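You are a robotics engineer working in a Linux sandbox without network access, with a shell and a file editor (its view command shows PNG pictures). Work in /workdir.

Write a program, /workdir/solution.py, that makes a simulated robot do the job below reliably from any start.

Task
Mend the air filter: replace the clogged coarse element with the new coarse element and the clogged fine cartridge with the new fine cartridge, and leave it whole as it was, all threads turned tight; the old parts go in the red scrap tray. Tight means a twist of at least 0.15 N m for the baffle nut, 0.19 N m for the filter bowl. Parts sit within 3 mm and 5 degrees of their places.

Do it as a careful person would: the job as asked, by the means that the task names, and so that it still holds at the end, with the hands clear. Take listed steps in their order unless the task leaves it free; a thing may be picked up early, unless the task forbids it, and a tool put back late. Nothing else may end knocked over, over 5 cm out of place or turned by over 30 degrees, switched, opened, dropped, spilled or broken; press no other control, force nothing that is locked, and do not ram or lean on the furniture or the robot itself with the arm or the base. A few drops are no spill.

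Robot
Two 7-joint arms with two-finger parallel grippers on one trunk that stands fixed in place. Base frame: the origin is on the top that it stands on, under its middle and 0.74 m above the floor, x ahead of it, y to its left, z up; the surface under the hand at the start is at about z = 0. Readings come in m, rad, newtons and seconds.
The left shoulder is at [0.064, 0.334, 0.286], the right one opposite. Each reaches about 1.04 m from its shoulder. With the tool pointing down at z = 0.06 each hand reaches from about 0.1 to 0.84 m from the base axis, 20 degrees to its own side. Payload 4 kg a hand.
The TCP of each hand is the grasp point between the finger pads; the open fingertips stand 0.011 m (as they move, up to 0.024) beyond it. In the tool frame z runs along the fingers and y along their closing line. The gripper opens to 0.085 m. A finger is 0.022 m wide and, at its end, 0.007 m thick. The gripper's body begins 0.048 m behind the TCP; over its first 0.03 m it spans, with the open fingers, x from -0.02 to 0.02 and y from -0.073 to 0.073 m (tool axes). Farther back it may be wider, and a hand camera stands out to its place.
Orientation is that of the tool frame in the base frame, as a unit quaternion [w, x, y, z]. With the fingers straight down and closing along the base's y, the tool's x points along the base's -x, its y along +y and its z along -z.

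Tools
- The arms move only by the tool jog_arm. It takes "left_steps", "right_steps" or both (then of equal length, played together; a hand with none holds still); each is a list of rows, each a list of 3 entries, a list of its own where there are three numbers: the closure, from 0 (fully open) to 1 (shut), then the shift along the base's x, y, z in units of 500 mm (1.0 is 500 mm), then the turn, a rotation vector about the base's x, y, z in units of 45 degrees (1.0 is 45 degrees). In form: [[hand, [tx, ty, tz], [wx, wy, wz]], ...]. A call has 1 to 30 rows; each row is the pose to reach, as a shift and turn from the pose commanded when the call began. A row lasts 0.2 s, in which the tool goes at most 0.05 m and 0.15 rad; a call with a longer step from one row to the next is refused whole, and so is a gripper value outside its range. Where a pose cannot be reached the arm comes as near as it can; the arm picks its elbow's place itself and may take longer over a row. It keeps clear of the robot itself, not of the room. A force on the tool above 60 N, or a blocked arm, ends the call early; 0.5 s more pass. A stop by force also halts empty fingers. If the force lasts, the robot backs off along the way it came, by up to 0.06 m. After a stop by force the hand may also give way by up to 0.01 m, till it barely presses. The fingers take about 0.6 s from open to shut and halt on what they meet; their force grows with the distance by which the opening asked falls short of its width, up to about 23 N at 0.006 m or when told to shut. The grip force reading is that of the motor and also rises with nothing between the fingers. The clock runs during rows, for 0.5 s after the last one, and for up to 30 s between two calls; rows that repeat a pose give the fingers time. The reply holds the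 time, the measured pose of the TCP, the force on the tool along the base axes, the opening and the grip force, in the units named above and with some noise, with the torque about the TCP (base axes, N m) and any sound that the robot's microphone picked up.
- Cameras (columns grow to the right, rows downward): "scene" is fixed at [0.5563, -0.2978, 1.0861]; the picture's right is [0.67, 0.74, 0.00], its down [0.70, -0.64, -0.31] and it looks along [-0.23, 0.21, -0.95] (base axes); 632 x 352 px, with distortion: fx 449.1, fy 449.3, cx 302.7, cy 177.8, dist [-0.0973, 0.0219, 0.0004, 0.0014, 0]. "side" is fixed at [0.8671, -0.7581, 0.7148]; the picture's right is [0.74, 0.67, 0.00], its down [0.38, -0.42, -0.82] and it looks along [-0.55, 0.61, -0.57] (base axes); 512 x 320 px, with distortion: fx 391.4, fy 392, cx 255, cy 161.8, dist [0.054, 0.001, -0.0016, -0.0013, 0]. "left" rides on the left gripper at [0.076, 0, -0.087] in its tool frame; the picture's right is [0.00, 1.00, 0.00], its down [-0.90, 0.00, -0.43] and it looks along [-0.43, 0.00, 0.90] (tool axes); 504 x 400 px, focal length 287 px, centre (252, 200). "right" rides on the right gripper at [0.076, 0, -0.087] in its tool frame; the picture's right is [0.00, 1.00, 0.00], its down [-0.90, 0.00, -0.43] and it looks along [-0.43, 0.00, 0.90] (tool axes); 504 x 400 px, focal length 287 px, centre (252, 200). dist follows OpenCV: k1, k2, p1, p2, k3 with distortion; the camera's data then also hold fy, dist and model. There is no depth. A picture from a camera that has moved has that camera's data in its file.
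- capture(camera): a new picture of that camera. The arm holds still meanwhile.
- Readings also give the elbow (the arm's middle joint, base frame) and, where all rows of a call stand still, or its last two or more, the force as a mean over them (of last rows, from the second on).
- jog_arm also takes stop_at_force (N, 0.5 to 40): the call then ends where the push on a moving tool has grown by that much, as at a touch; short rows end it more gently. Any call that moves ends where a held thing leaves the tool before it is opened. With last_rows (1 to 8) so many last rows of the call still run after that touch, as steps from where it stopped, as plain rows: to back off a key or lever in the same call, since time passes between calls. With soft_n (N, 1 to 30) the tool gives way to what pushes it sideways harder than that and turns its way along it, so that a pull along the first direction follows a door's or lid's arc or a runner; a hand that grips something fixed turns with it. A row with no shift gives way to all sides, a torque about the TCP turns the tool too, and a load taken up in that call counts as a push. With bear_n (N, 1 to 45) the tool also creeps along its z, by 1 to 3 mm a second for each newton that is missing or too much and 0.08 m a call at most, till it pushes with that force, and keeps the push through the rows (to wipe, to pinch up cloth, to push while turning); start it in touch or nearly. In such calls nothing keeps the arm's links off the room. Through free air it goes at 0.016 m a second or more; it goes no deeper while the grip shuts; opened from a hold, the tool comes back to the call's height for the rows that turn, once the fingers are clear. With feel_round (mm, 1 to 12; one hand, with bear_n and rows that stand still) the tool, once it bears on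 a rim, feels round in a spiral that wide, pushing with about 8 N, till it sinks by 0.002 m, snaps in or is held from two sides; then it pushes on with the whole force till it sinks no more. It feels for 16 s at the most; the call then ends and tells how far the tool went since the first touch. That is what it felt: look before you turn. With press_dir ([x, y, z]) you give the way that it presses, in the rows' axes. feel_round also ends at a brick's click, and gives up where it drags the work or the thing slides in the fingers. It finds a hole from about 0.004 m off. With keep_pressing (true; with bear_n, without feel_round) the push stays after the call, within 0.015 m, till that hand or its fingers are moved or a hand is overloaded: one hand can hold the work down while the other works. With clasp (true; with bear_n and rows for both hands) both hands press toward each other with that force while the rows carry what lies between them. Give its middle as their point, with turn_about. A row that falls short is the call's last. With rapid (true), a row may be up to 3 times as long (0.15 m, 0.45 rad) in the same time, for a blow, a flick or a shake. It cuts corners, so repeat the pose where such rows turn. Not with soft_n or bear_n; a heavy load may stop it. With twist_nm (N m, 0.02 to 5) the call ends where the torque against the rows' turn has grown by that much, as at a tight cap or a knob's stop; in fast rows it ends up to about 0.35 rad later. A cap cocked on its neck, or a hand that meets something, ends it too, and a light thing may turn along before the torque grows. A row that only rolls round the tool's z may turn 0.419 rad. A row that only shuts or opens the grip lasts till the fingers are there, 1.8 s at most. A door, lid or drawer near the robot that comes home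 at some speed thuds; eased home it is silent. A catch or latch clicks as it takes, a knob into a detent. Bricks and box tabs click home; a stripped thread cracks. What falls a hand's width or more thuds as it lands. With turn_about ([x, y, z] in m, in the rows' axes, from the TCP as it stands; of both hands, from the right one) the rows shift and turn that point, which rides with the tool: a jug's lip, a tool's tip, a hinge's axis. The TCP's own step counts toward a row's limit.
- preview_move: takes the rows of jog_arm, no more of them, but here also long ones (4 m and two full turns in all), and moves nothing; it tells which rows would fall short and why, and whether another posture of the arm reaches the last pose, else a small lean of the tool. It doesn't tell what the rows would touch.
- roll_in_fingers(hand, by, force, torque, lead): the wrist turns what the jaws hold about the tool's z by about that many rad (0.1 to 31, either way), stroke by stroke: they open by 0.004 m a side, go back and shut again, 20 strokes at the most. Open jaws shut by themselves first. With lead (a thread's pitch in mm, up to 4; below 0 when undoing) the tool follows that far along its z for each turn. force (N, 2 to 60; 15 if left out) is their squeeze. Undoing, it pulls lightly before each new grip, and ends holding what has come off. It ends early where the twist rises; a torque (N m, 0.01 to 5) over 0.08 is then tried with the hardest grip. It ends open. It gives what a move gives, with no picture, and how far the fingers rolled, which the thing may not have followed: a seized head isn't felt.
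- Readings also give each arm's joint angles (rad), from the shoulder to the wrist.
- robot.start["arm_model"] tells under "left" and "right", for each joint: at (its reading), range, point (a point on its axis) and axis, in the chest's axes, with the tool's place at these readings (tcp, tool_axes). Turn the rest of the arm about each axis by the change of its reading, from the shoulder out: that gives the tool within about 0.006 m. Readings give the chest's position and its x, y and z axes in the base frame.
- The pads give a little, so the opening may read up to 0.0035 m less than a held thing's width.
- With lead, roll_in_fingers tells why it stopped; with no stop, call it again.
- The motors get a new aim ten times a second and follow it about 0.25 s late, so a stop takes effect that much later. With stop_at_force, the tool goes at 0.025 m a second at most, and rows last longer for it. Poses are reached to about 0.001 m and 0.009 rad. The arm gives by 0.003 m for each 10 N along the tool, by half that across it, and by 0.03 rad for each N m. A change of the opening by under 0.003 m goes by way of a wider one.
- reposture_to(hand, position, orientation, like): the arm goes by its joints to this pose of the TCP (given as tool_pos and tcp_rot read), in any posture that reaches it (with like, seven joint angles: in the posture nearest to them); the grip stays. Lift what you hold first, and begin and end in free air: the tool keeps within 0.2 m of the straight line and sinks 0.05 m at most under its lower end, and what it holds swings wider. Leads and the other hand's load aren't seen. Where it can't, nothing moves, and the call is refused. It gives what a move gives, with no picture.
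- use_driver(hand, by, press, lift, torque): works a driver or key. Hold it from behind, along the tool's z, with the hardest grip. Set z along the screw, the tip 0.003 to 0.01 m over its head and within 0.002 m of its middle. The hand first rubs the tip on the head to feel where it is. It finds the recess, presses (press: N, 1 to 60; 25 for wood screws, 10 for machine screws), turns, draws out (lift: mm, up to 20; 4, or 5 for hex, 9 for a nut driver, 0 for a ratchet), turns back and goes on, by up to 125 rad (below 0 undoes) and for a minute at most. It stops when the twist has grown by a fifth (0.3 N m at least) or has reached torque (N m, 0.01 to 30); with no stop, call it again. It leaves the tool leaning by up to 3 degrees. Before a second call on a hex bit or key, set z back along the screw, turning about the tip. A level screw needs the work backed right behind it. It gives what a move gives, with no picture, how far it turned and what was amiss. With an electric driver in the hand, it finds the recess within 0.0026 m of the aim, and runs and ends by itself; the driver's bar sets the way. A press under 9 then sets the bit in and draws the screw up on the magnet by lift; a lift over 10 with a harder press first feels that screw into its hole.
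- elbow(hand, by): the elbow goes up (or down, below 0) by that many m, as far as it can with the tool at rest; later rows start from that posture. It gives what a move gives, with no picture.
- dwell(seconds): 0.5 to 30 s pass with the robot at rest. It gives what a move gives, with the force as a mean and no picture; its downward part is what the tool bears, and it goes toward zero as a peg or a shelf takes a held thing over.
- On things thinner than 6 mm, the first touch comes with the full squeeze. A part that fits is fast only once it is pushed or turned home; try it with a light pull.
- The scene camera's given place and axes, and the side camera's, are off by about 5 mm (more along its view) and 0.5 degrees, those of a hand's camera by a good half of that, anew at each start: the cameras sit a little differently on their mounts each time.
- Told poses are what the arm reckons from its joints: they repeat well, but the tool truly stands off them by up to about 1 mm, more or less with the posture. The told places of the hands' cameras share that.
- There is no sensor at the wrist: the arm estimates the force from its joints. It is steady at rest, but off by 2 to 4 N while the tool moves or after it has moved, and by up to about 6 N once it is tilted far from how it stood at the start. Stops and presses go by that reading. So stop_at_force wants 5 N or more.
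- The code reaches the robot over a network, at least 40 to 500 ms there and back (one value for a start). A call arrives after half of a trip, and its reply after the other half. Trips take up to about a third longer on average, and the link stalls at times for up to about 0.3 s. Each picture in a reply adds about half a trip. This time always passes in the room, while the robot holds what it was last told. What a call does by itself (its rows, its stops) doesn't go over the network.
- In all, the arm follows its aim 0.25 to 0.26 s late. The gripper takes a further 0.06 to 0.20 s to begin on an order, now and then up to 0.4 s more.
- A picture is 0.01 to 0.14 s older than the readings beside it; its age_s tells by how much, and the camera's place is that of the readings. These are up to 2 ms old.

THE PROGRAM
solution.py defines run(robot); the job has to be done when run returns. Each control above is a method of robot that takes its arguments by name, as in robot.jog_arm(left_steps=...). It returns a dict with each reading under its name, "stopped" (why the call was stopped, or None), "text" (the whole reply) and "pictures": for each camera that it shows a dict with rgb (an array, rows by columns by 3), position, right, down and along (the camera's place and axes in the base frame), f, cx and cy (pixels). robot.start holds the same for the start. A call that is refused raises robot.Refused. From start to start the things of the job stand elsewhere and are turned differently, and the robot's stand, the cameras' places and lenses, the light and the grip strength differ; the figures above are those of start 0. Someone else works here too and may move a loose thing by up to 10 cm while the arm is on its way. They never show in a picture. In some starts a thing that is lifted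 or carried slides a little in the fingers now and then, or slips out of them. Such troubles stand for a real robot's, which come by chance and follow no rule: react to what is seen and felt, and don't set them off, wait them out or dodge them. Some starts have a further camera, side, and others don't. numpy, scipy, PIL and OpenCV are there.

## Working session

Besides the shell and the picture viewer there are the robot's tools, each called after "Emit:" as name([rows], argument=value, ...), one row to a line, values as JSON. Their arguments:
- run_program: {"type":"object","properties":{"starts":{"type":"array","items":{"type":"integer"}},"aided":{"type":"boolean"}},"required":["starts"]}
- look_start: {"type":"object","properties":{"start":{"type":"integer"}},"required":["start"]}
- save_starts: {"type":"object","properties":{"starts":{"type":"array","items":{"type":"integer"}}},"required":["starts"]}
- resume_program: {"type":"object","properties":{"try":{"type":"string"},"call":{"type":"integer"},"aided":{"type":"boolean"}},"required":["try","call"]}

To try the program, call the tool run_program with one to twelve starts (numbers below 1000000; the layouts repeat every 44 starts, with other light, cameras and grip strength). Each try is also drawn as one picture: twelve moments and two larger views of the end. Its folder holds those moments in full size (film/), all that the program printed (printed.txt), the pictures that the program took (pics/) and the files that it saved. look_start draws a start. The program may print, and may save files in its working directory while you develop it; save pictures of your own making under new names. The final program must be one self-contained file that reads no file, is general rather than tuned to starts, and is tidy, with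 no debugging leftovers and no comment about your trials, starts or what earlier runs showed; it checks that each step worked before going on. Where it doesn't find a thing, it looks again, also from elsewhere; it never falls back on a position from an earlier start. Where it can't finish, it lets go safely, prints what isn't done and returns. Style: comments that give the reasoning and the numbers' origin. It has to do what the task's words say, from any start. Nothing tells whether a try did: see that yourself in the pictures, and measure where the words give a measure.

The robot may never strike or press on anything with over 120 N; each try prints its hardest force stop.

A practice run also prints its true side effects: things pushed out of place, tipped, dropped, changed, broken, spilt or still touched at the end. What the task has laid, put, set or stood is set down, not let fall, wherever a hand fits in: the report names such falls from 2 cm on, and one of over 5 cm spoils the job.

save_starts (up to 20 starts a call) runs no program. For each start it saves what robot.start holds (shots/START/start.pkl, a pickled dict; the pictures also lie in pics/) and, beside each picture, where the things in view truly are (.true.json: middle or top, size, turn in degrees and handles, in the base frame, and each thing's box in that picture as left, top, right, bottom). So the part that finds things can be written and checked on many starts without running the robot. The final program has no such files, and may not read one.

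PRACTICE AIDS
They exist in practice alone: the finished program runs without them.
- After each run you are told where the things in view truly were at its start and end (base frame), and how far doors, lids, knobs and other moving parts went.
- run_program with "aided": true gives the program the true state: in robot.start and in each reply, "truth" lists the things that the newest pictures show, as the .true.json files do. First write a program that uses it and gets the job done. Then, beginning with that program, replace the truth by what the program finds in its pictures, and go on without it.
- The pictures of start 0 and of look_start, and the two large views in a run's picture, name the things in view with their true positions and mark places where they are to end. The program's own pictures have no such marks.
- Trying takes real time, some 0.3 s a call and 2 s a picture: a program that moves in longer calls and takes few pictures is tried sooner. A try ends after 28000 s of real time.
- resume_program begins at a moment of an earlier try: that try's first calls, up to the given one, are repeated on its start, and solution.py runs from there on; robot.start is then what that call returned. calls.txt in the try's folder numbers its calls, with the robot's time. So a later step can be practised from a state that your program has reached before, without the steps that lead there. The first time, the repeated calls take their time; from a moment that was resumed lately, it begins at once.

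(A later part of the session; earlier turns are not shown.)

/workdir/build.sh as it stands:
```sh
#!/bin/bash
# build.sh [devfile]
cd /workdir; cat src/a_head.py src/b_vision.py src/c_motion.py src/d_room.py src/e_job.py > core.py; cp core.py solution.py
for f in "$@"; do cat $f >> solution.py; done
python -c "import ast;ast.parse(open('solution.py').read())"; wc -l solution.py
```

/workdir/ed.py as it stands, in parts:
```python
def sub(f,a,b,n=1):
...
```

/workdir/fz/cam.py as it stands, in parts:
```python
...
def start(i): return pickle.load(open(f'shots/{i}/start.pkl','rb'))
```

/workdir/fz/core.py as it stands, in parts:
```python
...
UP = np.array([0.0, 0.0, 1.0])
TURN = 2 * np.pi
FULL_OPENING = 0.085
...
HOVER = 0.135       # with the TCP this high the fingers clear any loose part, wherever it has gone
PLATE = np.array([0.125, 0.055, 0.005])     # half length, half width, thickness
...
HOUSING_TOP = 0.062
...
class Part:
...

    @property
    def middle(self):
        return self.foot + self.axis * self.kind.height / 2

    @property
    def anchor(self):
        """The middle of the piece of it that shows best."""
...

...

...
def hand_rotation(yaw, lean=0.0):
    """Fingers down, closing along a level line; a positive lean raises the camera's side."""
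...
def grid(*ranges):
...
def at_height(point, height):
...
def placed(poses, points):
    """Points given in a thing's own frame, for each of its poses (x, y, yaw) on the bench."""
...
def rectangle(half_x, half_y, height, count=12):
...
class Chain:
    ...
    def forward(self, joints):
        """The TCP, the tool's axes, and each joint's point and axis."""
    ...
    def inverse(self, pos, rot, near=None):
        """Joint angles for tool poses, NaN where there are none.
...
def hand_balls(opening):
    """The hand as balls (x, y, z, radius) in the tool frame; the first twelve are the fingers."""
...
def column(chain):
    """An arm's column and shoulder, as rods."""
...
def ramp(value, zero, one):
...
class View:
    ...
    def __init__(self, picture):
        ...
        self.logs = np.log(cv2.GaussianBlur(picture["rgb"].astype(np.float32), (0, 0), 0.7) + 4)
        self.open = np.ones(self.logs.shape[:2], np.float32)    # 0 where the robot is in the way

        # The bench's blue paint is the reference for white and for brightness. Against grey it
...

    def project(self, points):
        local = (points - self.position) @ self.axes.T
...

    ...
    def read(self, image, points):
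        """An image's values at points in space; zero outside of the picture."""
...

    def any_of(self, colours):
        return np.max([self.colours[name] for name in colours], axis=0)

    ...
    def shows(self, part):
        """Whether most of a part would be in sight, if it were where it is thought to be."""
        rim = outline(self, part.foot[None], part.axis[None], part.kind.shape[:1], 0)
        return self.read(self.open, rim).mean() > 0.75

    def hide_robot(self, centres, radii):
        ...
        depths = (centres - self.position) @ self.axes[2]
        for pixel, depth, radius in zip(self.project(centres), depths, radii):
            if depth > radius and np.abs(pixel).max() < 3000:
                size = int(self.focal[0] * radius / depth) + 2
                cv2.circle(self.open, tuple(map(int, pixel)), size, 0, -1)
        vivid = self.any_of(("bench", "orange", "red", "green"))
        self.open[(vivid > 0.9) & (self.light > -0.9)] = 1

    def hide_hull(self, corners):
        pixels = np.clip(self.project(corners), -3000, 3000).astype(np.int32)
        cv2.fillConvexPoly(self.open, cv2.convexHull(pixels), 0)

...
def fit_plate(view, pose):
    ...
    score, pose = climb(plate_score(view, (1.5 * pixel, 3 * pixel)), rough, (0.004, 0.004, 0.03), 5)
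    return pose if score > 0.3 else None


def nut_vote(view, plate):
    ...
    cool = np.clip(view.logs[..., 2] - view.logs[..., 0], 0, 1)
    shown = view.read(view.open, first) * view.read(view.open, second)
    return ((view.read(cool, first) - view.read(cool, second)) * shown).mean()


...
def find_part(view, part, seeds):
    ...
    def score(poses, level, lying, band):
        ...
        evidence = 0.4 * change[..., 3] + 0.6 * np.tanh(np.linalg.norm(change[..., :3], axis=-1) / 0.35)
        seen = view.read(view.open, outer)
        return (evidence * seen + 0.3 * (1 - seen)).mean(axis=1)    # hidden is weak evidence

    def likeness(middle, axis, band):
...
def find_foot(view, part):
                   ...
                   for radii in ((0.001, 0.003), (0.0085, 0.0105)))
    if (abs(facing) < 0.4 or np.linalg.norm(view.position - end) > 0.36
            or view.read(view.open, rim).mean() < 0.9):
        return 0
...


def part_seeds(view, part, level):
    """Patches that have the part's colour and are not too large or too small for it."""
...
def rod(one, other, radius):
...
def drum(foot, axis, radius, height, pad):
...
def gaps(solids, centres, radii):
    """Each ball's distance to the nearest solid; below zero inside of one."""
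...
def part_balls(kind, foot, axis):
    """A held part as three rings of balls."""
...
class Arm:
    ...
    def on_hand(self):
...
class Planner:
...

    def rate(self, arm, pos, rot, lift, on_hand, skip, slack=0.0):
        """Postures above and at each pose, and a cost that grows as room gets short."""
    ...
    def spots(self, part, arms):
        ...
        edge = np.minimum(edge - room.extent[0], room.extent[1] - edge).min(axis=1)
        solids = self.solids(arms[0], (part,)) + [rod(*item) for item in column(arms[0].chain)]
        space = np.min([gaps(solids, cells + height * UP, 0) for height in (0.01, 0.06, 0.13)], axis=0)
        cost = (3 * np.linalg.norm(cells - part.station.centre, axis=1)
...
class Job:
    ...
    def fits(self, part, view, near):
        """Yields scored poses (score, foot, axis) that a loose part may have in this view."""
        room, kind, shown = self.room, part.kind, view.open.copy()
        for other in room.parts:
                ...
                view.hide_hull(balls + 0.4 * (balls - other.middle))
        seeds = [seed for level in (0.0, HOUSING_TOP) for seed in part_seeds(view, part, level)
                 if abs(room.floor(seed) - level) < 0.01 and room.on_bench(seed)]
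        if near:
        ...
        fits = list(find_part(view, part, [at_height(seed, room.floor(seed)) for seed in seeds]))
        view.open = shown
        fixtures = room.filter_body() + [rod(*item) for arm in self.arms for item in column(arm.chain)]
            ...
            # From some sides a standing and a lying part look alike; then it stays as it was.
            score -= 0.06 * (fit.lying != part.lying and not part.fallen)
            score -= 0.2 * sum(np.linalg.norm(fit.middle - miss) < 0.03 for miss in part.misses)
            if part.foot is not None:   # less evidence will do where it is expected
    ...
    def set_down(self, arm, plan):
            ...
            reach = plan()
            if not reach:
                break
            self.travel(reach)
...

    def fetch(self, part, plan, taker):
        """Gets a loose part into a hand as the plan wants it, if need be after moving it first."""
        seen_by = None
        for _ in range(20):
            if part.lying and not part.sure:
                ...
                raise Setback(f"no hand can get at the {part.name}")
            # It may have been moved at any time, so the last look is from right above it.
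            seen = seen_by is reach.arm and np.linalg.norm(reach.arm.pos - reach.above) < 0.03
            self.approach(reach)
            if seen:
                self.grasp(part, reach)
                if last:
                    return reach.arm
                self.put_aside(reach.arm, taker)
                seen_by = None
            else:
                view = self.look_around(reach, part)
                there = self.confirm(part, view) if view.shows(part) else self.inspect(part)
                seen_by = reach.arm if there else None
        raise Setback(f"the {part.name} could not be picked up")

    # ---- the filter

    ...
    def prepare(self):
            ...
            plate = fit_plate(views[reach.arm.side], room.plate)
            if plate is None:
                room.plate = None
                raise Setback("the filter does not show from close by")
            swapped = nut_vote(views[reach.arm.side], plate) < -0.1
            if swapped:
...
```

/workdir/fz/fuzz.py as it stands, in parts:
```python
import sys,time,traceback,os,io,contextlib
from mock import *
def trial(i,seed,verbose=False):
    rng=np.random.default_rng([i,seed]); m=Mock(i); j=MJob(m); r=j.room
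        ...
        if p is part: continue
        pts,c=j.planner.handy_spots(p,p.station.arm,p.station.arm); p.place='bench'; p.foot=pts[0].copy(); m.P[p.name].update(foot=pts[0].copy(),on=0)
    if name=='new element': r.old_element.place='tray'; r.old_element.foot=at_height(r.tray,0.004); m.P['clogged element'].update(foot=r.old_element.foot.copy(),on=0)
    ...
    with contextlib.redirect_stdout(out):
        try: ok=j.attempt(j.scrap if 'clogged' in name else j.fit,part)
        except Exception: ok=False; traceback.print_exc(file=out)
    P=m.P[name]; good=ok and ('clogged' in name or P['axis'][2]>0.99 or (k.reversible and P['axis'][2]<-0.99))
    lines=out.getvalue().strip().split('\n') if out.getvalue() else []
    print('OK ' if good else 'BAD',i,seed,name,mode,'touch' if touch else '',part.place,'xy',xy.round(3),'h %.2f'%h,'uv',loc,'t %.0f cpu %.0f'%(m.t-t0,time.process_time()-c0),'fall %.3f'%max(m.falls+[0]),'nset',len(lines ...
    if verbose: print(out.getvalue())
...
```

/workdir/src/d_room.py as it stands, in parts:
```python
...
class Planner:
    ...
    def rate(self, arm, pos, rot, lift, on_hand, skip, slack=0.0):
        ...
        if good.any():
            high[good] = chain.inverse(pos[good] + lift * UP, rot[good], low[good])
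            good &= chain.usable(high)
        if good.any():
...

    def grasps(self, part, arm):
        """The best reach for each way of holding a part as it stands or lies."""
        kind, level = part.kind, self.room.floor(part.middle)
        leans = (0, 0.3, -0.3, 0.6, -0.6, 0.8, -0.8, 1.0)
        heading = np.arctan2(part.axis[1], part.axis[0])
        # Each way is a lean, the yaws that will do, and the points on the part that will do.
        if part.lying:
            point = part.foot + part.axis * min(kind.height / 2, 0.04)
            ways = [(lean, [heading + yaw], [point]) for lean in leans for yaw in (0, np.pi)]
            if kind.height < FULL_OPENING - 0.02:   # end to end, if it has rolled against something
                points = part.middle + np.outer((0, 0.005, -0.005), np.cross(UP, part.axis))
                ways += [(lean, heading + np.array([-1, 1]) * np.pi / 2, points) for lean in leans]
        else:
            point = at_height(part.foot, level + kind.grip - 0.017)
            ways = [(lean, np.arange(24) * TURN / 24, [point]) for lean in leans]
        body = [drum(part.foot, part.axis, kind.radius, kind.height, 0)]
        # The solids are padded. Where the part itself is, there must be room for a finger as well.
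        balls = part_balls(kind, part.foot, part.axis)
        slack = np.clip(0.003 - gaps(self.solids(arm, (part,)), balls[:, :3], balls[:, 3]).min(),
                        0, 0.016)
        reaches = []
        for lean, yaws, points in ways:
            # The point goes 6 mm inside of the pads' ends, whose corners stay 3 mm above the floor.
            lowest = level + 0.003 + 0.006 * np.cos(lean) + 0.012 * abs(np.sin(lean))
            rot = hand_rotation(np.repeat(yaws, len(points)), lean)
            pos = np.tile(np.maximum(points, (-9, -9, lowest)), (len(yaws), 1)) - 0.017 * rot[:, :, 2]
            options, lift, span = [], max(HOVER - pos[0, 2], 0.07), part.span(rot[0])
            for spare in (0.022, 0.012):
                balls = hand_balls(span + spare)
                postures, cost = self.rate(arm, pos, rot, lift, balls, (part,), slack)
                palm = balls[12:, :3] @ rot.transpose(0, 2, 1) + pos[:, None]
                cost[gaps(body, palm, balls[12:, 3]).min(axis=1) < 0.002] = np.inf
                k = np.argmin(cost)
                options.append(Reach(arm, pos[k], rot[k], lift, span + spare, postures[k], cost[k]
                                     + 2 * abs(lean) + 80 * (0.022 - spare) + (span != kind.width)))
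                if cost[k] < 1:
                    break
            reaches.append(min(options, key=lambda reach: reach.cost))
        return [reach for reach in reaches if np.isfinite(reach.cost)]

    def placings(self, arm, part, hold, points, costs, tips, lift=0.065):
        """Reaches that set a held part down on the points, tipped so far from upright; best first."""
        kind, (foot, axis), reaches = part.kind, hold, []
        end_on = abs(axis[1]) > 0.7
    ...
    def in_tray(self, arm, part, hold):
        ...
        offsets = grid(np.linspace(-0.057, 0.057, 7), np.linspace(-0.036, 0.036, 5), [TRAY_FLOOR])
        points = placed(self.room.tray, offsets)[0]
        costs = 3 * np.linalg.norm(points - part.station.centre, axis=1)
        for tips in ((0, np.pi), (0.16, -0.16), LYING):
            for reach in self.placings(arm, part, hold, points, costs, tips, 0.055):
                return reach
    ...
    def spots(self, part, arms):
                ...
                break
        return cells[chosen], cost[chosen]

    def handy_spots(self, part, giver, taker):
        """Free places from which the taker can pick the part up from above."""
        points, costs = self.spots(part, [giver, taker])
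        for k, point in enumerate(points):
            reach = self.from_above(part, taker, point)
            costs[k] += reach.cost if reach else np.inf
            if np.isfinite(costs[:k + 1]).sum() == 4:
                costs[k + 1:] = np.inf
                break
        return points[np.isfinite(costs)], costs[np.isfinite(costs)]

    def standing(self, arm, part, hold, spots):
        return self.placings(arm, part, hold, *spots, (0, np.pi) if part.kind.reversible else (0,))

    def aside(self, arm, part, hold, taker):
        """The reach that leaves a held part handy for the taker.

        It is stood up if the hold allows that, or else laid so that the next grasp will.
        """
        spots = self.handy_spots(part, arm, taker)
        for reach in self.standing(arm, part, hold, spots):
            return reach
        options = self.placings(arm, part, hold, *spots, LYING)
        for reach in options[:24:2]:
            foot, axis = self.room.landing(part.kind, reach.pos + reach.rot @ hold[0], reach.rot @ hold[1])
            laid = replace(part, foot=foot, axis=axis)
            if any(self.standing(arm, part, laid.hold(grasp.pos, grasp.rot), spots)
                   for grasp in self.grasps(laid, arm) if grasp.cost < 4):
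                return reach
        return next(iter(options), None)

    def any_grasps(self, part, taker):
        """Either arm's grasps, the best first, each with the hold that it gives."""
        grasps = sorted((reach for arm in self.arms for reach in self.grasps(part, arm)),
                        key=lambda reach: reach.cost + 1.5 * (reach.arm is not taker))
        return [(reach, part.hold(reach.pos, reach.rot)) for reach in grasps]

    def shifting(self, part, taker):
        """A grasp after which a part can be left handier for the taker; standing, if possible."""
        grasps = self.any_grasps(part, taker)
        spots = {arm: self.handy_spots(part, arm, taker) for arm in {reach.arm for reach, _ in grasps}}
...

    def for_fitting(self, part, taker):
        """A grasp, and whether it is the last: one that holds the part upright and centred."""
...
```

```bash
cd /workdir && cat ed.py && python - <<'EOF'
from ed import sub
sub('b','''        self.open = np.ones(self.logs.shape[:2], np.float32)    # 0 where the robot is in the way
''','''        self.sight = np.full(self.logs.shape[:2], 9, np.float32)    # how far till the robot hides it
''')
sub('b','''    def project(self, points):''','''    @property
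    def open(self):
        """1 where nothing is in the way at any distance, else 0."""
        return (self.sight > 8).astype(np.float32)

    def project(self, points):''')
sub('b','''    def any_of(self, colours):''','''    def sees(self, points):
        return self.read(self.sight, points) > np.abs((points - self.position) @ self.axes[2])

    def any_of(self, colours):''')
sub('b','''        return self.read(self.open, rim).mean() > 0.75''','''        return self.sees(rim).mean() > 0.75''')
sub('b','''        for pixel, depth, radius in zip(self.project(centres), depths, radii):
            if depth > radius and np.abs(pixel).max() < 3000:
                size = int(self.focal[0] * radius / depth) + 2
                cv2.circle(self.open, tuple(map(int, pixel)), size, 0, -1)
        vivid = self.any_of(("bench", "orange", "red", "green"))
        self.open[(vivid > 0.9) & (self.light > -0.9)] = 1
''','''        pixels = self.project(centres)
        for k in np.argsort(-depths):
            if depths[k] > radii[k] and np.abs(pixels[k]).max() < 3000:
                size = int(self.focal[0] * radii[k] / depths[k]) + 2
                cv2.circle(self.sight, tuple(map(int, pixels[k])), size, float(depths[k]), -1)
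        vivid = self.any_of(("bench", "orange", "red", "green"))
        self.sight[(vivid > 0.9) & (self.light > -0.9)] = 9
''')
sub('b','''cv2.fillConvexPoly(self.open, cv2''','''cv2.fillConvexPoly(self.sight, cv2''')
sub('b','''    return pose if score > 0.3 else None
''','''    shown = view.sees(placed(pose, rectangle(*PLATE))).mean()
    return pose if shown > 0.35 and score > 0.35 * shown else None
''')
sub('b','''    shown = view.read(view.open, first) * view.read(view.open, second)
''','''    shown = view.sees(first) & view.sees(second)
''')
sub('b','''        seen = view.read(view.open, outer)
        return (evidence * seen + 0.3 * (1 - seen)).mean(axis=1)    # hidden is weak evidence
''','''        return np.where(view.sees(outer), evidence, 0.3).mean(axis=1)   # hidden is weak evidence
''')
sub('b','''    if (abs(facing) < 0.4 or np.linalg.norm(view.position - end) > 0.36
            or view.read(view.open, rim).mean() < 0.9):''','''    if abs(facing) < 0.4 or np.linalg.norm(view.position - end) > 0.36 or not view.sees(rim).all():''')
sub('e','''part.kind, view.open.copy()''','''part.kind, view.sight.copy()''')
sub('e','''        view.open = shown''','''        view.sight = shown''')
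sub('e','''        seeds = [seed for level in (0.0, HOUSING_TOP) for seed in part_seeds(view, part, level)
''','''        levels = (0.0, HOUSING_TOP) if part.fallen else (0.0,)
        seeds = [seed for level in levels for seed in part_seeds(view, part, level)
''')
sub('e','''            score -= 0.06 * (fit.lying != part.lying and not part.fallen)
''','''            score -= (0.03 if part.fallen or part.misses else 0.15) * (fit.lying != part.lying)
''')
sub('e','''            if plate is None:
                room.plate = None
                raise''','''            if plate is None:
                room.plate = None
                self.planner.failed.append(reach)
                raise''')
sub('e','''        seen_by = None
        for _ in range(20):''','''        looks = []      # the reaches that were planned when it was seen from close by
        for _ in range(24):''')
sub('e','''            # It may have been moved at any time, so the last look is from right above it.
            seen = seen_by is reach.arm and np.linalg.norm(reach.arm.pos - reach.above) < 0.03
            self.approach(reach)
            if seen:
                self.grasp(part, reach)
                if last:
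                    return reach.arm
                self.put_aside(reach.arm, taker)
                seen_by = None
            else:
                view = self.look_around(reach, part)
                there = self.confirm(part, view) if view.shows(part) else self.inspect(part)
                seen_by = reach.arm if there else None
''','''            self.approach(reach)
            # It may have been moved at any time, so the hand looks once more when it has got there.
            if len(looks) > 2 or (looks and looks[-1].arm is reach.arm
                                  and np.linalg.norm(looks[-1].pos - reach.pos) < 0.03):
                self.grasp(part, reach)
                if last:
                    return reach.arm
                self.put_aside(reach.arm, taker)
                looks = []
            else:
                view = self.look_around(reach, part)
                there = self.confirm(part, view) if view.shows(part) else self.inspect(part)
                looks = looks + [reach] if there else []
''')
EOF
./build.sh; grep -n "view.open\|self.open" src/*.py | cut -c1-150
```

```text
def sub(f,a,b,n=1):
    f='/workdir/src/'+{'a':'a_head','b':'b_vision','c':'c_motion','d':'d_room','e':'e_job'}[f]+'.py'
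    s=open(f).read(); assert s.count(a)==n,(f,s.count(a),a); open(f,'w').write(s.replace(a,b))
2051 solution.py
src/b_vision.py:91:        return self.read(self.colours[colour] * self.open, points).mean(axis=-1)
src/b_vision.py:115:        mask = (self.colours[colour] * self.open > 0.5).astype(np.uint8)
src/b_vision.py:143:    contrast = (view.colours["orange"] - view.colours["bench"]) * view.open
src/b_vision.py:225:    mask = (view.colours["bench"] * view.open > 0.9) & (view.light > -0.45)
src/c_motion.py:122:        self.closure = np.clip(1 - self.opening / FULL_OPENING, 0, 1)
src/c_motion.py:156:        return self.part is not None and self.opening < 0.6 * self.span
src/c_motion.py:160:        balls = hand_balls(self.opening)
src/c_motion.py:319:        if abs(self.opening - part.span(self.rot)) > 0.005:
src/c_motion.py:320:            raise Setback(f"the fingers shut to {self.opening:.3f} m, not on the {part.name}")
src/c_motion.py:329:        self.hold, self.span = part.hold(self.pos, self.rot), self.opening
src/d_room.py:90:        self.bare |= view.read(view.colours["bench"] * view.open, self.cells) > 0.8
src/d_room.py:95:        self.bare &= ~(near & (view.read((1 - view.colours["bench"]) * view.open, self.cells) > 0.8))
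src/e_job.py:169:                seen = view.read(view.colours["bench"] * view.open, cells)
```

```bash
cd /workdir && python - <<'EOF'
from ed import sub
s=open('src/d_room.py').read()
a=s.index('    def grasps(self, part, arm):'); b=s.index('    def placings(')
s=s[:a]+'''    def grasps(self, part, arm):
        """The best reach for each way of holding a part as it stands or lies, at each lean."""
        kind, level = part.kind, self.room.floor(part.middle)
        leans = (0, 0.3, -0.3, 0.6, -0.6, 0.8, -0.8, 1.0)
        heading = np.arctan2(part.axis[1], part.axis[0])
        # A way is the yaws that will do, and the points on the part that will do.
        if part.lying:
            point = part.foot + part.axis * min(kind.height / 2, 0.04)
            ways = [([heading], [point]), ([heading + np.pi], [point])]
            if kind.height < FULL_OPENING - 0.02:   # end to end, if it has rolled against something
                ways.append(([heading - np.pi / 2, heading + np.pi / 2],
                             part.middle + np.outer((0, 0.005, -0.005), np.cross(UP, part.axis))))
        else:
            ways = [(np.arange(24) * TURN / 24, [at_height(part.foot, level + kind.grip - 0.017)])]
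        body = [drum(part.foot, part.axis, kind.radius, kind.height, 0)]
        # The solids are padded. Where the part itself is, there must be room for a finger as well.
        balls = part_balls(kind, part.foot, part.axis)
        slack = np.clip(0.003 - gaps(self.solids(arm, (part,)), balls[:, :3], balls[:, 3]).min(),
                        0, 0.016)
        reaches = []
        for yaws, points in ways:
            lean, yaw, which = grid(leans, yaws, range(len(points))).T
            rot, pos = hand_rotation(yaw, lean), np.array(points)[which.astype(int)]
            # The point goes 6 mm inside of the pads' ends, whose corners stay 3 mm above the floor.
            pos[:, 2] = np.maximum(pos[:, 2], level + 0.003 + 0.006 * np.cos(lean)
                                   + 0.012 * np.abs(np.sin(lean)))
            pos -= 0.017 * rot[:, :, 2]
            best, lift, span = {}, np.maximum(HOVER - pos[:, 2], 0.07), part.span(rot[0])
            for spare in (0.022, 0.012):
                balls = hand_balls(span + spare)
                postures, cost = self.rate(arm, pos, rot, lift, balls, (part,), slack)
                palm = balls[12:, :3] @ rot.transpose(0, 2, 1) + pos[:, None]
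                cost[gaps(body, palm, balls[12:, 3]).min(axis=1) < 0.002] = np.inf
                cost += 2 * np.abs(lean) + 80 * (0.022 - spare) + (span != kind.width)
                for k in np.flatnonzero(np.isfinite(cost)):
                    if lean[k] not in best or cost[k] < best[lean[k]].cost:
                        best[lean[k]] = Reach(arm, pos[k], rot[k], lift[k], span + spare,
                                              postures[k], cost[k])
            reaches += best.values()
        return reaches

'''+s[b:]
open('src/d_room.py','w').write(s)
sub('d','''            high[good] = chain.inverse(pos[good] + lift * UP, rot[good], low[good])
''','''            above = pos + np.multiply.outer(lift, UP)
            high[good] = chain.inverse(above[good], rot[good], low[good])
''')
s=open('src/d_room.py').read()
a=s.index('    def handy_spots('); b=s.index('    def for_fitting(')
s=s[:a]+'''    def handy_spots(self, part, giver, taker):
        """Free places from which the taker can pick the part up from above; and dearer, others."""
        handy = []
        for point, cost in self.spots(part, [giver, taker]):
            reach = self.from_above(part, taker, point)
            handy += [(point, cost + reach.cost)] if reach else []
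            if len(handy) == 4:
                break
        return handy + [(point, cost + 8) for point, cost in self.spots(part, [giver])[::2]]

    def standing(self, arm, part, hold, spots):
        return self.placings(arm, part, hold, spots, (0, np.pi) if part.kind.reversible else (0,))

    def any_grasps(self, part, taker):
        """Either arm's grasps, the best first, each with the hold that it gives."""
        grasps = sorted((reach for arm in self.arms for reach in self.grasps(part, arm)),
                        key=lambda reach: reach.cost + 1.5 * (reach.arm is not taker))
        return [(reach, part.hold(reach.pos, reach.rot)) for reach in grasps]

    def erecting(self, part, grasps, spots):
        """The one of the grasps after which a part is best stood on one of that arm's spots."""
        best, least = None, np.inf
        for reach, hold in grasps:
            # A part that is hemmed in is better moved first than grasped aslant with no room to spare.
            if reach.cost < min(least, grasps[0][0].cost + 4):
                for place in self.standing(reach.arm, part, hold, spots[reach.arm])[:1]:
                    if reach.cost + place.cost < least:
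                        best, least = reach, reach.cost + place.cost
        return best

    def aside(self, arm, part, hold, taker):
        """The reach that leaves a held part handy for the taker.

        It is stood up if the hold allows that, or else laid so that the next grasp will.
        """
        spots = {arm: self.handy_spots(part, arm, taker)}
        for reach in self.standing(arm, part, hold, spots[arm]):
            return reach
        spots[self.other(arm)] = self.handy_spots(part, self.other(arm), taker)
        options, tried = self.placings(arm, part, hold, spots[arm], LYING), []
        for reach in options:
            foot, axis = self.room.landing(part.kind, reach.pos + reach.rot @ hold[0], reach.rot @ hold[1])
            if len(tried) < 24 and not any(np.linalg.norm(foot - laid.foot) < 0.1 and axis @ laid.axis > 0.8
                                           for laid in tried):
                tried.append(replace(part, foot=foot, axis=axis))
                grasps = [grasp for grasp in self.any_grasps(tried[-1], taker) if grasp[0].cost < 3.5]
                if self.erecting(tried[-1], grasps, spots):
                    return reach
        return next(iter(options), None)

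    def shifting(self, part, taker):
        """A grasp after which a part can be left handier for the taker; standing, if possible."""
        grasps = self.any_grasps(part, taker)
        spots = {arm: self.handy_spots(part, arm, taker) for arm in {reach.arm for reach, _ in grasps}}
        return self.erecting(part, grasps, spots) or next(
            (reach for reach, hold in grasps
             if self.placings(reach.arm, part, hold, spots[reach.arm], LYING + (0,))), None)

'''+s[b:]
open('src/d_room.py','w').write(s)
sub('d','''    def placings(self, arm, part, hold, points, costs, tips, lift=0.065):
        """Reaches that set a held part down on the points, tipped so far from upright; best first."""
''','''    def placings(self, arm, part, hold, spots, tips, lift=0.065):
        """Reaches that set a held part down on spots (point, cost), tipped so far; best first."""
        points, costs = (np.array([spot[k] for spot in spots]) for k in (0, 1))
''')
sub('d','''        points = placed(self.room.tray, offsets)[0]
        costs = 3 * np.linalg.norm(points - part.station.centre, axis=1)
''','''        spots = [(point, 3 * np.linalg.norm(point - part.station.centre))
                 for point in placed(self.room.tray, offsets)[0]]
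''')
sub('d','''self.placings(arm, part, hold, points, costs, tips, 0.055)''','''self.placings(arm, part, hold, spots, tips, 0.055)''')
sub('d','''        return cells[chosen], cost[chosen]
''','''        return list(zip(cells[chosen], cost[chosen]))
''')
EOF
./build.sh; sed -i 's/pts,c=j.planner.handy_spots(p,p.station.arm,p.station.arm);/pts=j.planner.handy_spots(p,p.station.arm,p.station.arm)[0];/' fuzz.py
python - <<'EOF'
s=open('/workdir/fuzz.py').read()
s=s.replace("        try: ok=j.attempt(","        signal.alarm(90)\n        try: ok=j.attempt(").replace("import sys,","import signal,sys,").replace("def trial(","def _al(*a): raise TimeoutError('cpu')\nsignal.signal(signal.SIGALRM,_al)\ndef trial(").replace("    P=m.P[name]; good","    signal.alarm(0); P=m.P[name]; good").replace("'nset',len(lines)","'grips',m.grips,'nset',len(lines)")
open('/workdir/fuzz.py','w').write(s)
EOF
(python fuzz.py '[(3,1),(8,1),(11,1),(36,1)]' > f1.txt &  python fuzz.py '[(38,1),(27,2),(41,1),(30,1)]' > f2.txt; wait); cat f1.txt f2.txt | cut -c1-260
```

```text
2062 solution.py
OK  3 1 new cartridge lying touch filter xy [0.362 0.07 ] h 5.70 uv [-0.14  0.16] t 87 cpu 6 fall 0.000 grips 4 nset 0 
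OK  8 1 new element lying touch filter xy [0.281 0.11 ] h 0.28 uv [-0.03  0.13] t 136 cpu 20 fall 0.000 grips 5 nset 0 
BAD 11 1 new element flip  hand xy [-0.113  0.06 ] h 6.10 uv [-0.48  0.16] t 44 cpu 21 fall 0.000 grips 1 nset 8 Setback: the left arm has no free way to [-0.12  0.06  0.14] | Setback: the left arm has no free way to [ 0.18 -0.03  0.1 ]
BAD 36 1 clogged cartridge lying touch bench xy [0.603 0.097] h 0.76 uv [0.23 0.2 ] t 12 cpu 3 fall 0.000 grips 0 nset 8 Setback: the right arm has no free way to [0.61 0.09 0.14] | Setback: the left arm has no free way to [0.61 0.09 0.14]
OK  38 1 new cartridge lying  filter xy [0.338 0.093] h 0.01 uv [-0.03  0.19] t 139 cpu 6 fall 0.000 grips 5 nset 0 
OK  27 2 new cartridge lying  filter xy [ 0.178 -0.203] h 4.48 uv [ 0.23 -0.02] t 104 cpu 5 fall 0.000 grips 4 nset 0 
BAD 41 1 clogged cartridge lying  bench xy [-0.117 -0.028] h 5.06 uv [-0.14 -0.32] t 5 cpu 32 fall 0.000 grips 0 nset 8 Setback: the right arm has no free way to [-0.13 -0.03  0.14] | Setback: the right arm has no free way to [-0.13 -0.03  0.14]
BAD 30 1 coarse filter's bowl lying  lost xy [0.122 0.157] h 1.50 uv [-0.23 -0.08] t 34 cpu 3 fall 0.000 grips 0 nset 8 Setback: no hand can get at the coarse filter's bowl | Setback: no hand can get at the coarse filter's bowl
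```

```bash
cd /workdir && cat > t_route.py <<'EOF'
import sys,fuzz,core,mock
from core import *
old=core.route
def rt(chain,start,goal,on_hand,clearance,laden):
    r=old(chain,start,goal,on_hand,clearance,laden)
    if r is None: print('ROUTE FAIL',start.round(2),goal.round(2),clearance(np.array([start,goal])).round(3),[x.round(2).tolist() for x in chain.forward(np.array([start,goal]))[0]],file=sys.stderr)
    return r
core.route=rt
for i,s in eval(sys.argv[1]): fuzz.trial(i,s)
EOF
python t_route.py '[(11,1),(36,1),(41,1)]' 2>&1 | awk '/ROUTE/{n++; if(n<=4) print; next} {n=0; print}' | cut -c1-220
```

```text
ROUTE FAIL [ 0.52  0.27  0.    1.12 -0.    1.76  0.  ] [2.44 0.32 0.   2.2  0.47 0.71 1.11] [0.057 0.014] [[0.42, 0.12, 0.44], [-0.12, 0.06, 0.13]]
ROUTE FAIL [ 0.52  0.27  0.    1.12 -0.    1.76  0.  ] [ 2.44  0.32  0.    2.2   0.47  0.71 -2.03] [0.057 0.005] [[0.42, 0.12, 0.44], [-0.12, 0.06, 0.13]]
ROUTE FAIL [2.76 0.73 0.01 2.   0.69 1.08 0.37] [ 1.21  1.01  0.    1.23 -0.03  1.71 -0.03] [0.004 0.04 ] [[-0.12, 0.07, 0.09], [0.18, -0.03, 0.1]]
ROUTE FAIL [ 2.74  0.53 -0.01  1.95  0.64  1.29  0.53] [ 1.25  1.14  0.    0.92 -0.05  1.88 -0.06] [0.037 0.049] [[-0.12, 0.07, 0.18], [0.18, -0.09, 0.1]]
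BAD 11 1 new element flip  hand xy [-0.113  0.06 ] h 6.10 uv [-0.48  0.16] t 44 cpu 23 fall 0.000 grips 1 nset 8 Setback: the left arm has no free way to [-0.12  0.06  0.14] | Setback: the left arm has no free way to [ 0
ROUTE FAIL [ 0.72  0.23  0.    1.99 -0.    0.93 -0.33] [ 0.52  1.21  0.    0.38 -0.29  1.63 -1.34] [ 0.072 -0.007] [[0.32, -0.1, 0.2], [0.61, 0.09, 0.13]]
ROUTE FAIL [0.26 0.27 0.   1.12 0.   1.76 0.  ] [0.46 1.1  0.   0.63 0.1  1.7  0.35] [ 0.04  -0.007] [[0.47, 0.22, 0.44], [0.61, 0.09, 0.13]]
ROUTE FAIL [-0.14  0.27  0.52  1.46 -0.14  1.44  0.14] [ 0.52  1.21  0.    0.38 -0.29  1.63 -1.34] [ 0.27  -0.007] [[0.42, -0.54, 0.34], [0.61, 0.09, 0.13]]
ROUTE FAIL [0.26 0.27 0.   1.12 0.   1.76 0.  ] [0.46 1.1  0.   0.63 0.1  1.7  0.35] [ 0.04  -0.007] [[0.47, 0.22, 0.44], [0.61, 0.09, 0.13]]
BAD 36 1 clogged cartridge lying touch bench xy [0.603 0.097] h 0.76 uv [0.23 0.2 ] t 12 cpu 4 fall 0.000 grips 0 nset 8 Setback: the right arm has no free way to [0.61 0.09 0.14] | Setback: the left arm has no free way 
ROUTE FAIL [-1.57 -0.02  0.    1.77  0.    1.39 -1.6 ] [2.55 0.58 0.   1.89 0.54 1.11 0.59] [0.07  0.015] [[0.06, -0.63, 0.34], [-0.13, -0.03, 0.13]]
ROUTE FAIL [-1.57 -0.02  0.    1.77  0.    1.39 -1.6 ] [2.55 0.58 0.   1.89 0.54 1.11 0.59] [0.07  0.015] [[0.06, -0.63, 0.34], [-0.13, -0.03, 0.13]]
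ROUTE FAIL [-1.57 -0.02  0.    1.77  0.    1.39 -1.6 ] [2.55 0.58 0.   1.89 0.54 1.11 0.59] [0.07  0.015] [[0.06, -0.63, 0.34], [-0.13, -0.03, 0.13]]
ROUTE FAIL [-1.57 -0.02  0.    1.77  0.    1.39 -1.6 ] [2.55 0.58 0.   1.89 0.54 1.11 0.59] [0.07  0.015] [[0.06, -0.63, 0.34], [-0.13, -0.03, 0.13]]
BAD 41 1 clogged cartridge lying  bench xy [-0.117 -0.028] h 5.06 uv [-0.14 -0.32] t 5 cpu 33 fall 0.000 grips 0 nset 8 Setback: the right arm has no free way to [-0.13 -0.03  0.14] | Setback: the right arm has no free w
```

```bash
cd /workdir && python - <<'EOF'
from ed import sub
sub('d','''            room, height = (value.reshape(4, -1).min(axis=0)
                            for value in arm.clearance(way, on_hand, self.solids(arm, skip)))
            cost[good] = np.where((room > -slack) & (height > -0.001),
                                  3 * np.maximum(1 - room / 0.025, 0) ** 2 + 0.05 * high[good, 6] ** 2
''','''            room, height = (value.reshape(4, -1)
                            for value in arm.clearance(way, on_hand, self.solids(arm, skip)))
            clear = ((room + slack * np.array([[1], [1], [0.5], [0]]) > 0) & (height > -0.001)).all(axis=0)
            cost[good] = np.where(clear, 3 * np.maximum(1 - room.min(axis=0) / 0.025, 0) ** 2
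                                  + 0.05 * high[good, 6] ** 2
''')
sub('c','''        fresh = start + chance.random((count, 1)) * (goal - start) + wobble
        fresh = fresh if count else np.vstack(raised)
''','''        fresh = start + chance.random((count, 1)) * (goal - start)
        fresh[::2, 1:6] += np.sqrt(chance.random((count // 2, 1))) * (TUCKED - fresh[::2, 1:6])
        fresh = fresh + wobble if count else np.vstack(raised)
''')
sub('c','''    for count in (0, 60, 200):''','''    for count in (0, 80, 300):''')
sub('c','''def route(chain''','''TUCKED = np.array([-0.35, 0, 2.05, 0, 1.44])    # joints 2 to 6 of an arm that can swing past the mast


def route(chain''')
EOF
./build.sh
cat > t_map.py <<'EOF'
import sys,fuzz,core,mock
from core import *
def draw(j,part,title):
    xs=np.arange(-0.3,0.3,0.002); c=part.middle
    P=np.stack(np.meshgrid(c[0]+xs,c[1]-xs),-1); im=np.full(P.shape[:2]+(3,),255,np.uint8)
    sol=j.planner.solids(j.arms[0],(part,))+[rod(*it) for it in column(j.arms[0].chain)]
    for z,col in ((0.25,(235,220,220)),(0.1,(220,180,180)),(0.05,(150,150,220)),(0.02,(110,110,110)),(0.003,(60,60,60))):
        g=gaps(sol,np.dstack([P,np.full(P.shape[:2],z)]),0)
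        im[(g<0)&((im[...,0]>=220)|(z>0.04))]=col
    im[gaps([drum(part.foot,part.axis,part.kind.radius,part.kind.height,0)],np.dstack([P,np.full(P.shape[:2],c[2])]),0)<0]=(0,160,0)
    cv2.putText(im,title,(3,12),0,0.4,(0,0,255)); return im
ims=[]
class Stop(BaseException): pass
def att(j,step,part): 
    ims.append(draw(j,part,'%s %s g%d'%(cur,part.name[:18],len(j.planner.any_grasps(part,j.arms[0]))))); raise Stop
mock.MJob.attempt=att
for cur in eval(sys.argv[1]):
    try: fuzz.trial(*cur)
    except Stop: pass
while len(ims)%5: ims.append(ims[0]*0)
cv2.imwrite('v/m.png',np.vstack([np.hstack(ims[k:k+5]) for k in range(0,len(ims),5)]))
EOF
(python t_route.py '[(11,1),(36,1),(41,1)]' 2>&1 | awk '/ROUTE/{n++; if(n<=4) print; next} {n=0; print}' | cut -c1-220) & python t_map.py '[(30,1),(0,0),(8,0),(4,1),(6,1),(19,1),(27,1),(15,2),(16,2),(18,2)]'; wait
```

```text
2067 solution.py
ROUTE FAIL [ 0.52  0.27  0.    1.12 -0.    1.76  0.  ] [2.44 0.32 0.   2.2  0.47 0.71 1.11] [0.057 0.014] [[0.42, 0.12, 0.44], [-0.12, 0.06, 0.13]]
ROUTE FAIL [ 0.52  0.27  0.    1.12 -0.    1.76  0.  ] [ 2.44  0.32  0.    2.2   0.47  0.71 -2.03] [0.057 0.005] [[0.42, 0.12, 0.44], [-0.12, 0.06, 0.13]]
ROUTE FAIL [ 0.52  0.27  0.    1.12 -0.    1.76  0.  ] [2.75 0.64 0.   1.99 0.66 1.17 0.44] [0.057 0.012] [[0.42, 0.12, 0.44], [-0.12, 0.07, 0.13]]
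ROUTE FAIL [ 0.52  0.27  0.    1.12 -0.    1.76  0.  ] [2.44 0.32 0.   2.2  0.47 0.71 1.11] [0.057 0.014] [[0.42, 0.12, 0.44], [-0.12, 0.06, 0.13]]
BAD 11 1 new element flip  bench xy [-0.113  0.06 ] h 6.10 uv [-0.48  0.16] t 5 cpu 19 fall 0.000 grips 0 nset 8 Setback: the left arm has no free way to [-0.12  0.06  0.14] | Setback: the left arm has no free way to [-0
BAD 36 1 clogged cartridge lying touch lost xy [0.603 0.097] h 0.76 uv [0.23 0.2 ] t 41 cpu 5 fall 0.000 grips 0 nset 8 Setback: no hand can get at the clogged cartridge | Setback: no hand can get at the clogged cartridg
OK  41 1 clogged cartridge lying  tray xy [-0.117 -0.028] h 5.06 uv [-0.14 -0.32] t 92 cpu 7 fall 0.000 grips 2 nset 0 
```

View /workdir/v/m.png

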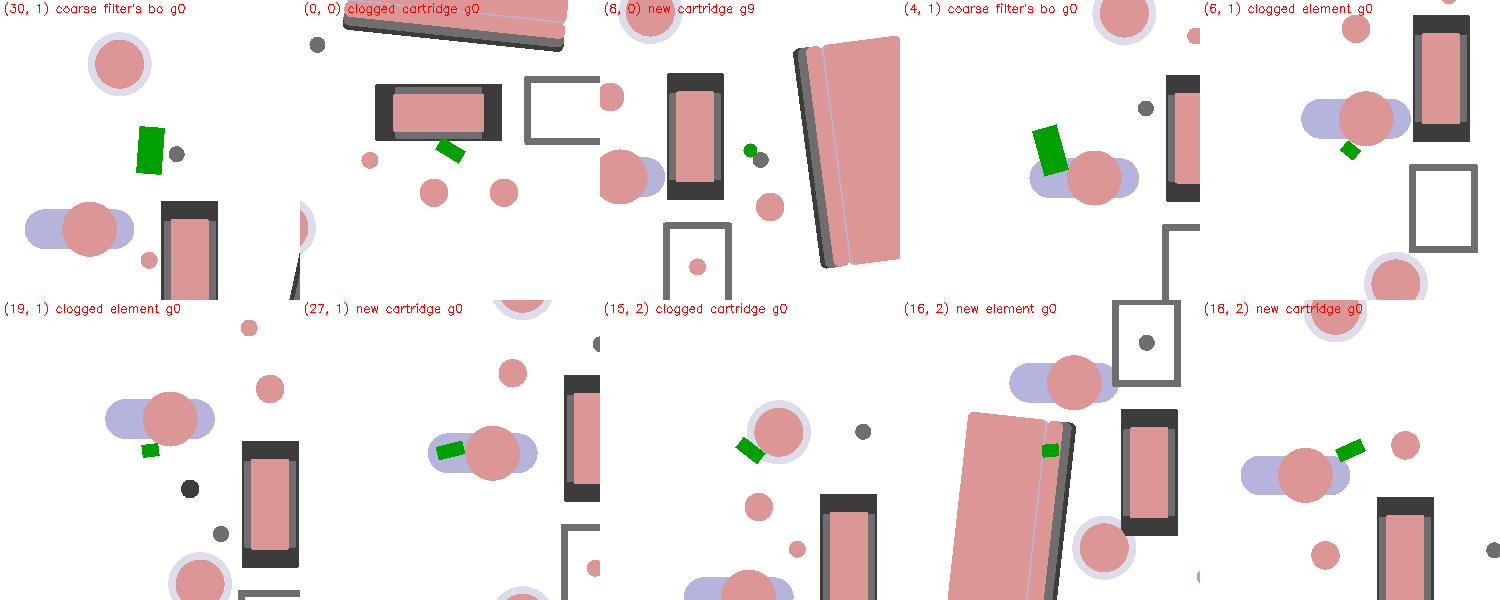

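```bash
cd /workdir && python - <<'EOF'
from ed import sub
sub('d','''            point = part.foot + part.axis * min(kind.height / 2, 0.04)
            ways = [([heading], [point]), ([heading + np.pi], [point])]
''','''            points = part.foot + np.outer((1, 0.7, 1.3), part.axis * min(kind.height / 2, 0.04))
            ways = [([heading], points), ([heading + np.pi], points)]
''')
sub('d','''        # A way is the yaws that will do, and the points on the part that will do.''','''        # A way is the yaws that will do, and the points on the part that will do, the best first.''')
sub('d','''+ (span != kind.width)
''','''+ (span != kind.width) + (which > 0)
''')
sub('d','''        slack = np.clip(0.003 - gaps(self.solids(arm, (part,)), balls[:, :3], balls[:, 3]).min(),
                        0, 0.016)
''','''        slack = np.clip(0.006 - gaps(self.furniture((part,)), balls[:, :3], balls[:, 3]).min(), 0, 0.016)
''')
sub('d','''    def rate(self''','''    def furniture(self, skip=()):
        return self.room.solids(skip) + [rod(*item) for arm in self.arms for item in column(arm.chain)]

    def rate(self''')
sub('d','''        solids = self.solids(arms[0], (part,)) + [rod(*item) for item in column(arms[0].chain)]
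''','''        solids = self.furniture((part,))
''')
sub('d','''        reaches = []
        for arm in self.arms:
            solids = self.solids(arm, (part,)) + [rod(*item) for item in column(arm.chain)]
            postures, cost = self.rate(arm, pos[useful], rot[useful], 0.0, arm.on_hand(), ())
            cost += (effort[useful] + 2 * np.linalg.norm(pos[useful] - arm.pos, axis=1)
                     + 4 * ramp(gaps(solids, rays, 0).min(axis=0), 0.015, -0.005))
''','''        effort[useful] += 4 * ramp(gaps(self.furniture((part,)), rays, 0).min(axis=0), 0.015, -0.005)
        reaches = []
        for arm in self.arms:
            postures, cost = self.rate(arm, pos[useful], rot[useful], 0.0, arm.on_hand(), ())
            cost += effort[useful] + 2 * np.linalg.norm(pos[useful] - arm.pos, axis=1)
''')
sub('e','''            if not reach:
                part.place = "lost"     # it may''','''            if not reach and self.make_room(part):
                continue
            if not reach:
                part.place = "lost"     # it may''')
sub('e','''    def fetch(self''','''    def make_room(self, part):
        """Moves the nearest loose neighbour away from a part. Tells whether there was one."""
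        room, shifting = self.room, self.planner.shifting
        away = {other: np.linalg.norm((other.middle - part.middle)[:2])
                for other in room.parts if other is not part and other.place == "bench"}
        for other in sorted(away, key=away.get):
            if away[other] < 0.14 and shifting(other, other.station.arm):
                room.bare &= np.linalg.norm((room.cells - part.middle)[:, :2], axis=1) > 0.11
                self.put_aside(self.fetch(other, lambda *job: (shifting(*job), True), other.station.arm))
                return True
        return False

    def fetch(self''')
EOF
./build.sh; (python fuzz.py '[(30,1),(0,0),(8,0),(4,1),(6,1),(36,1)]' > f1.txt &  python fuzz.py '[(19,1),(27,1),(15,2),(18,2)]' > f2.txt; wait); cat f1.txt f2.txt | cut -c1-230
```

```text
2082 solution.py
OK  30 1 coarse filter's bowl lying  filter xy [0.122 0.157] h 1.50 uv [-0.23 -0.08] t 198 cpu 8 fall 0.000 grips 12 nset 0 
OK  0 0 clogged cartridge lying touch tray xy [ 0.393 -0.175] h 5.74 uv [ 0.02 -0.08] t 26 cpu 1 fall 0.000 grips 1 nset 0 
OK  8 0 new cartridge flip touch filter xy [0.261 0.053] h 3.71 uv [0.03 0.11] t 179 cpu 10 fall 0.000 grips 5 nset 0 
BAD 4 1 coarse filter's bowl lying touch lost xy [-0.088  0.055] h 4.98 uv [ 0.02 -0.29] t 45 cpu 3 fall 0.000 grips 0 nset 8 Setback: no hand can get at the coarse filter's bowl | Setback: no hand can get at the coarse filter's b
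BAD 6 1 clogged element lying touch lost xy [-0.031 -0.063] h 5.60 uv [ 0.14 -0.18] t 48 cpu 5 fall 0.000 grips 0 nset 8 Setback: no hand can get at the clogged element | Setback: no hand can get at the clogged element
BAD 36 1 clogged cartridge lying touch lost xy [0.603 0.097] h 0.76 uv [0.23 0.2 ] t 41 cpu 6 fall 0.000 grips 0 nset 8 Setback: no hand can get at the clogged cartridge | Setback: no hand can get at the clogged cartridge
BAD 19 1 clogged element lying touch lost xy [-0.039 -0.063] h 0.12 uv [-0.11 -0.24] t 69 cpu 7 fall 0.000 grips 1 nset 8 Setback: no hand can get at the clogged element | Setback: no hand can get at the clogged element
BAD 27 1 new cartridge lying touch lost xy [-0.084  0.006] h 3.39 uv [ 0.02 -0.28] t 46 cpu 4 fall 0.000 grips 0 nset 8 Setback: no hand can get at the new cartridge | Setback: no hand can get at the new cartridge
OK  15 2 clogged cartridge lying touch tray xy [0.004 0.293] h 5.62 uv [-0.21 -0.2 ] t 104 cpu 5 fall 0.000 grips 2 nset 0 
OK  18 2 new cartridge lying  filter xy [0.09 0.05] h 0.42 uv [-0.22 -0.11] t 130 cpu 5 fall 0.000 grips 4 nset 0 
```

```bash
cd /workdir && ./build.sh dev_log.py
```

```text
2138 solution.py
```

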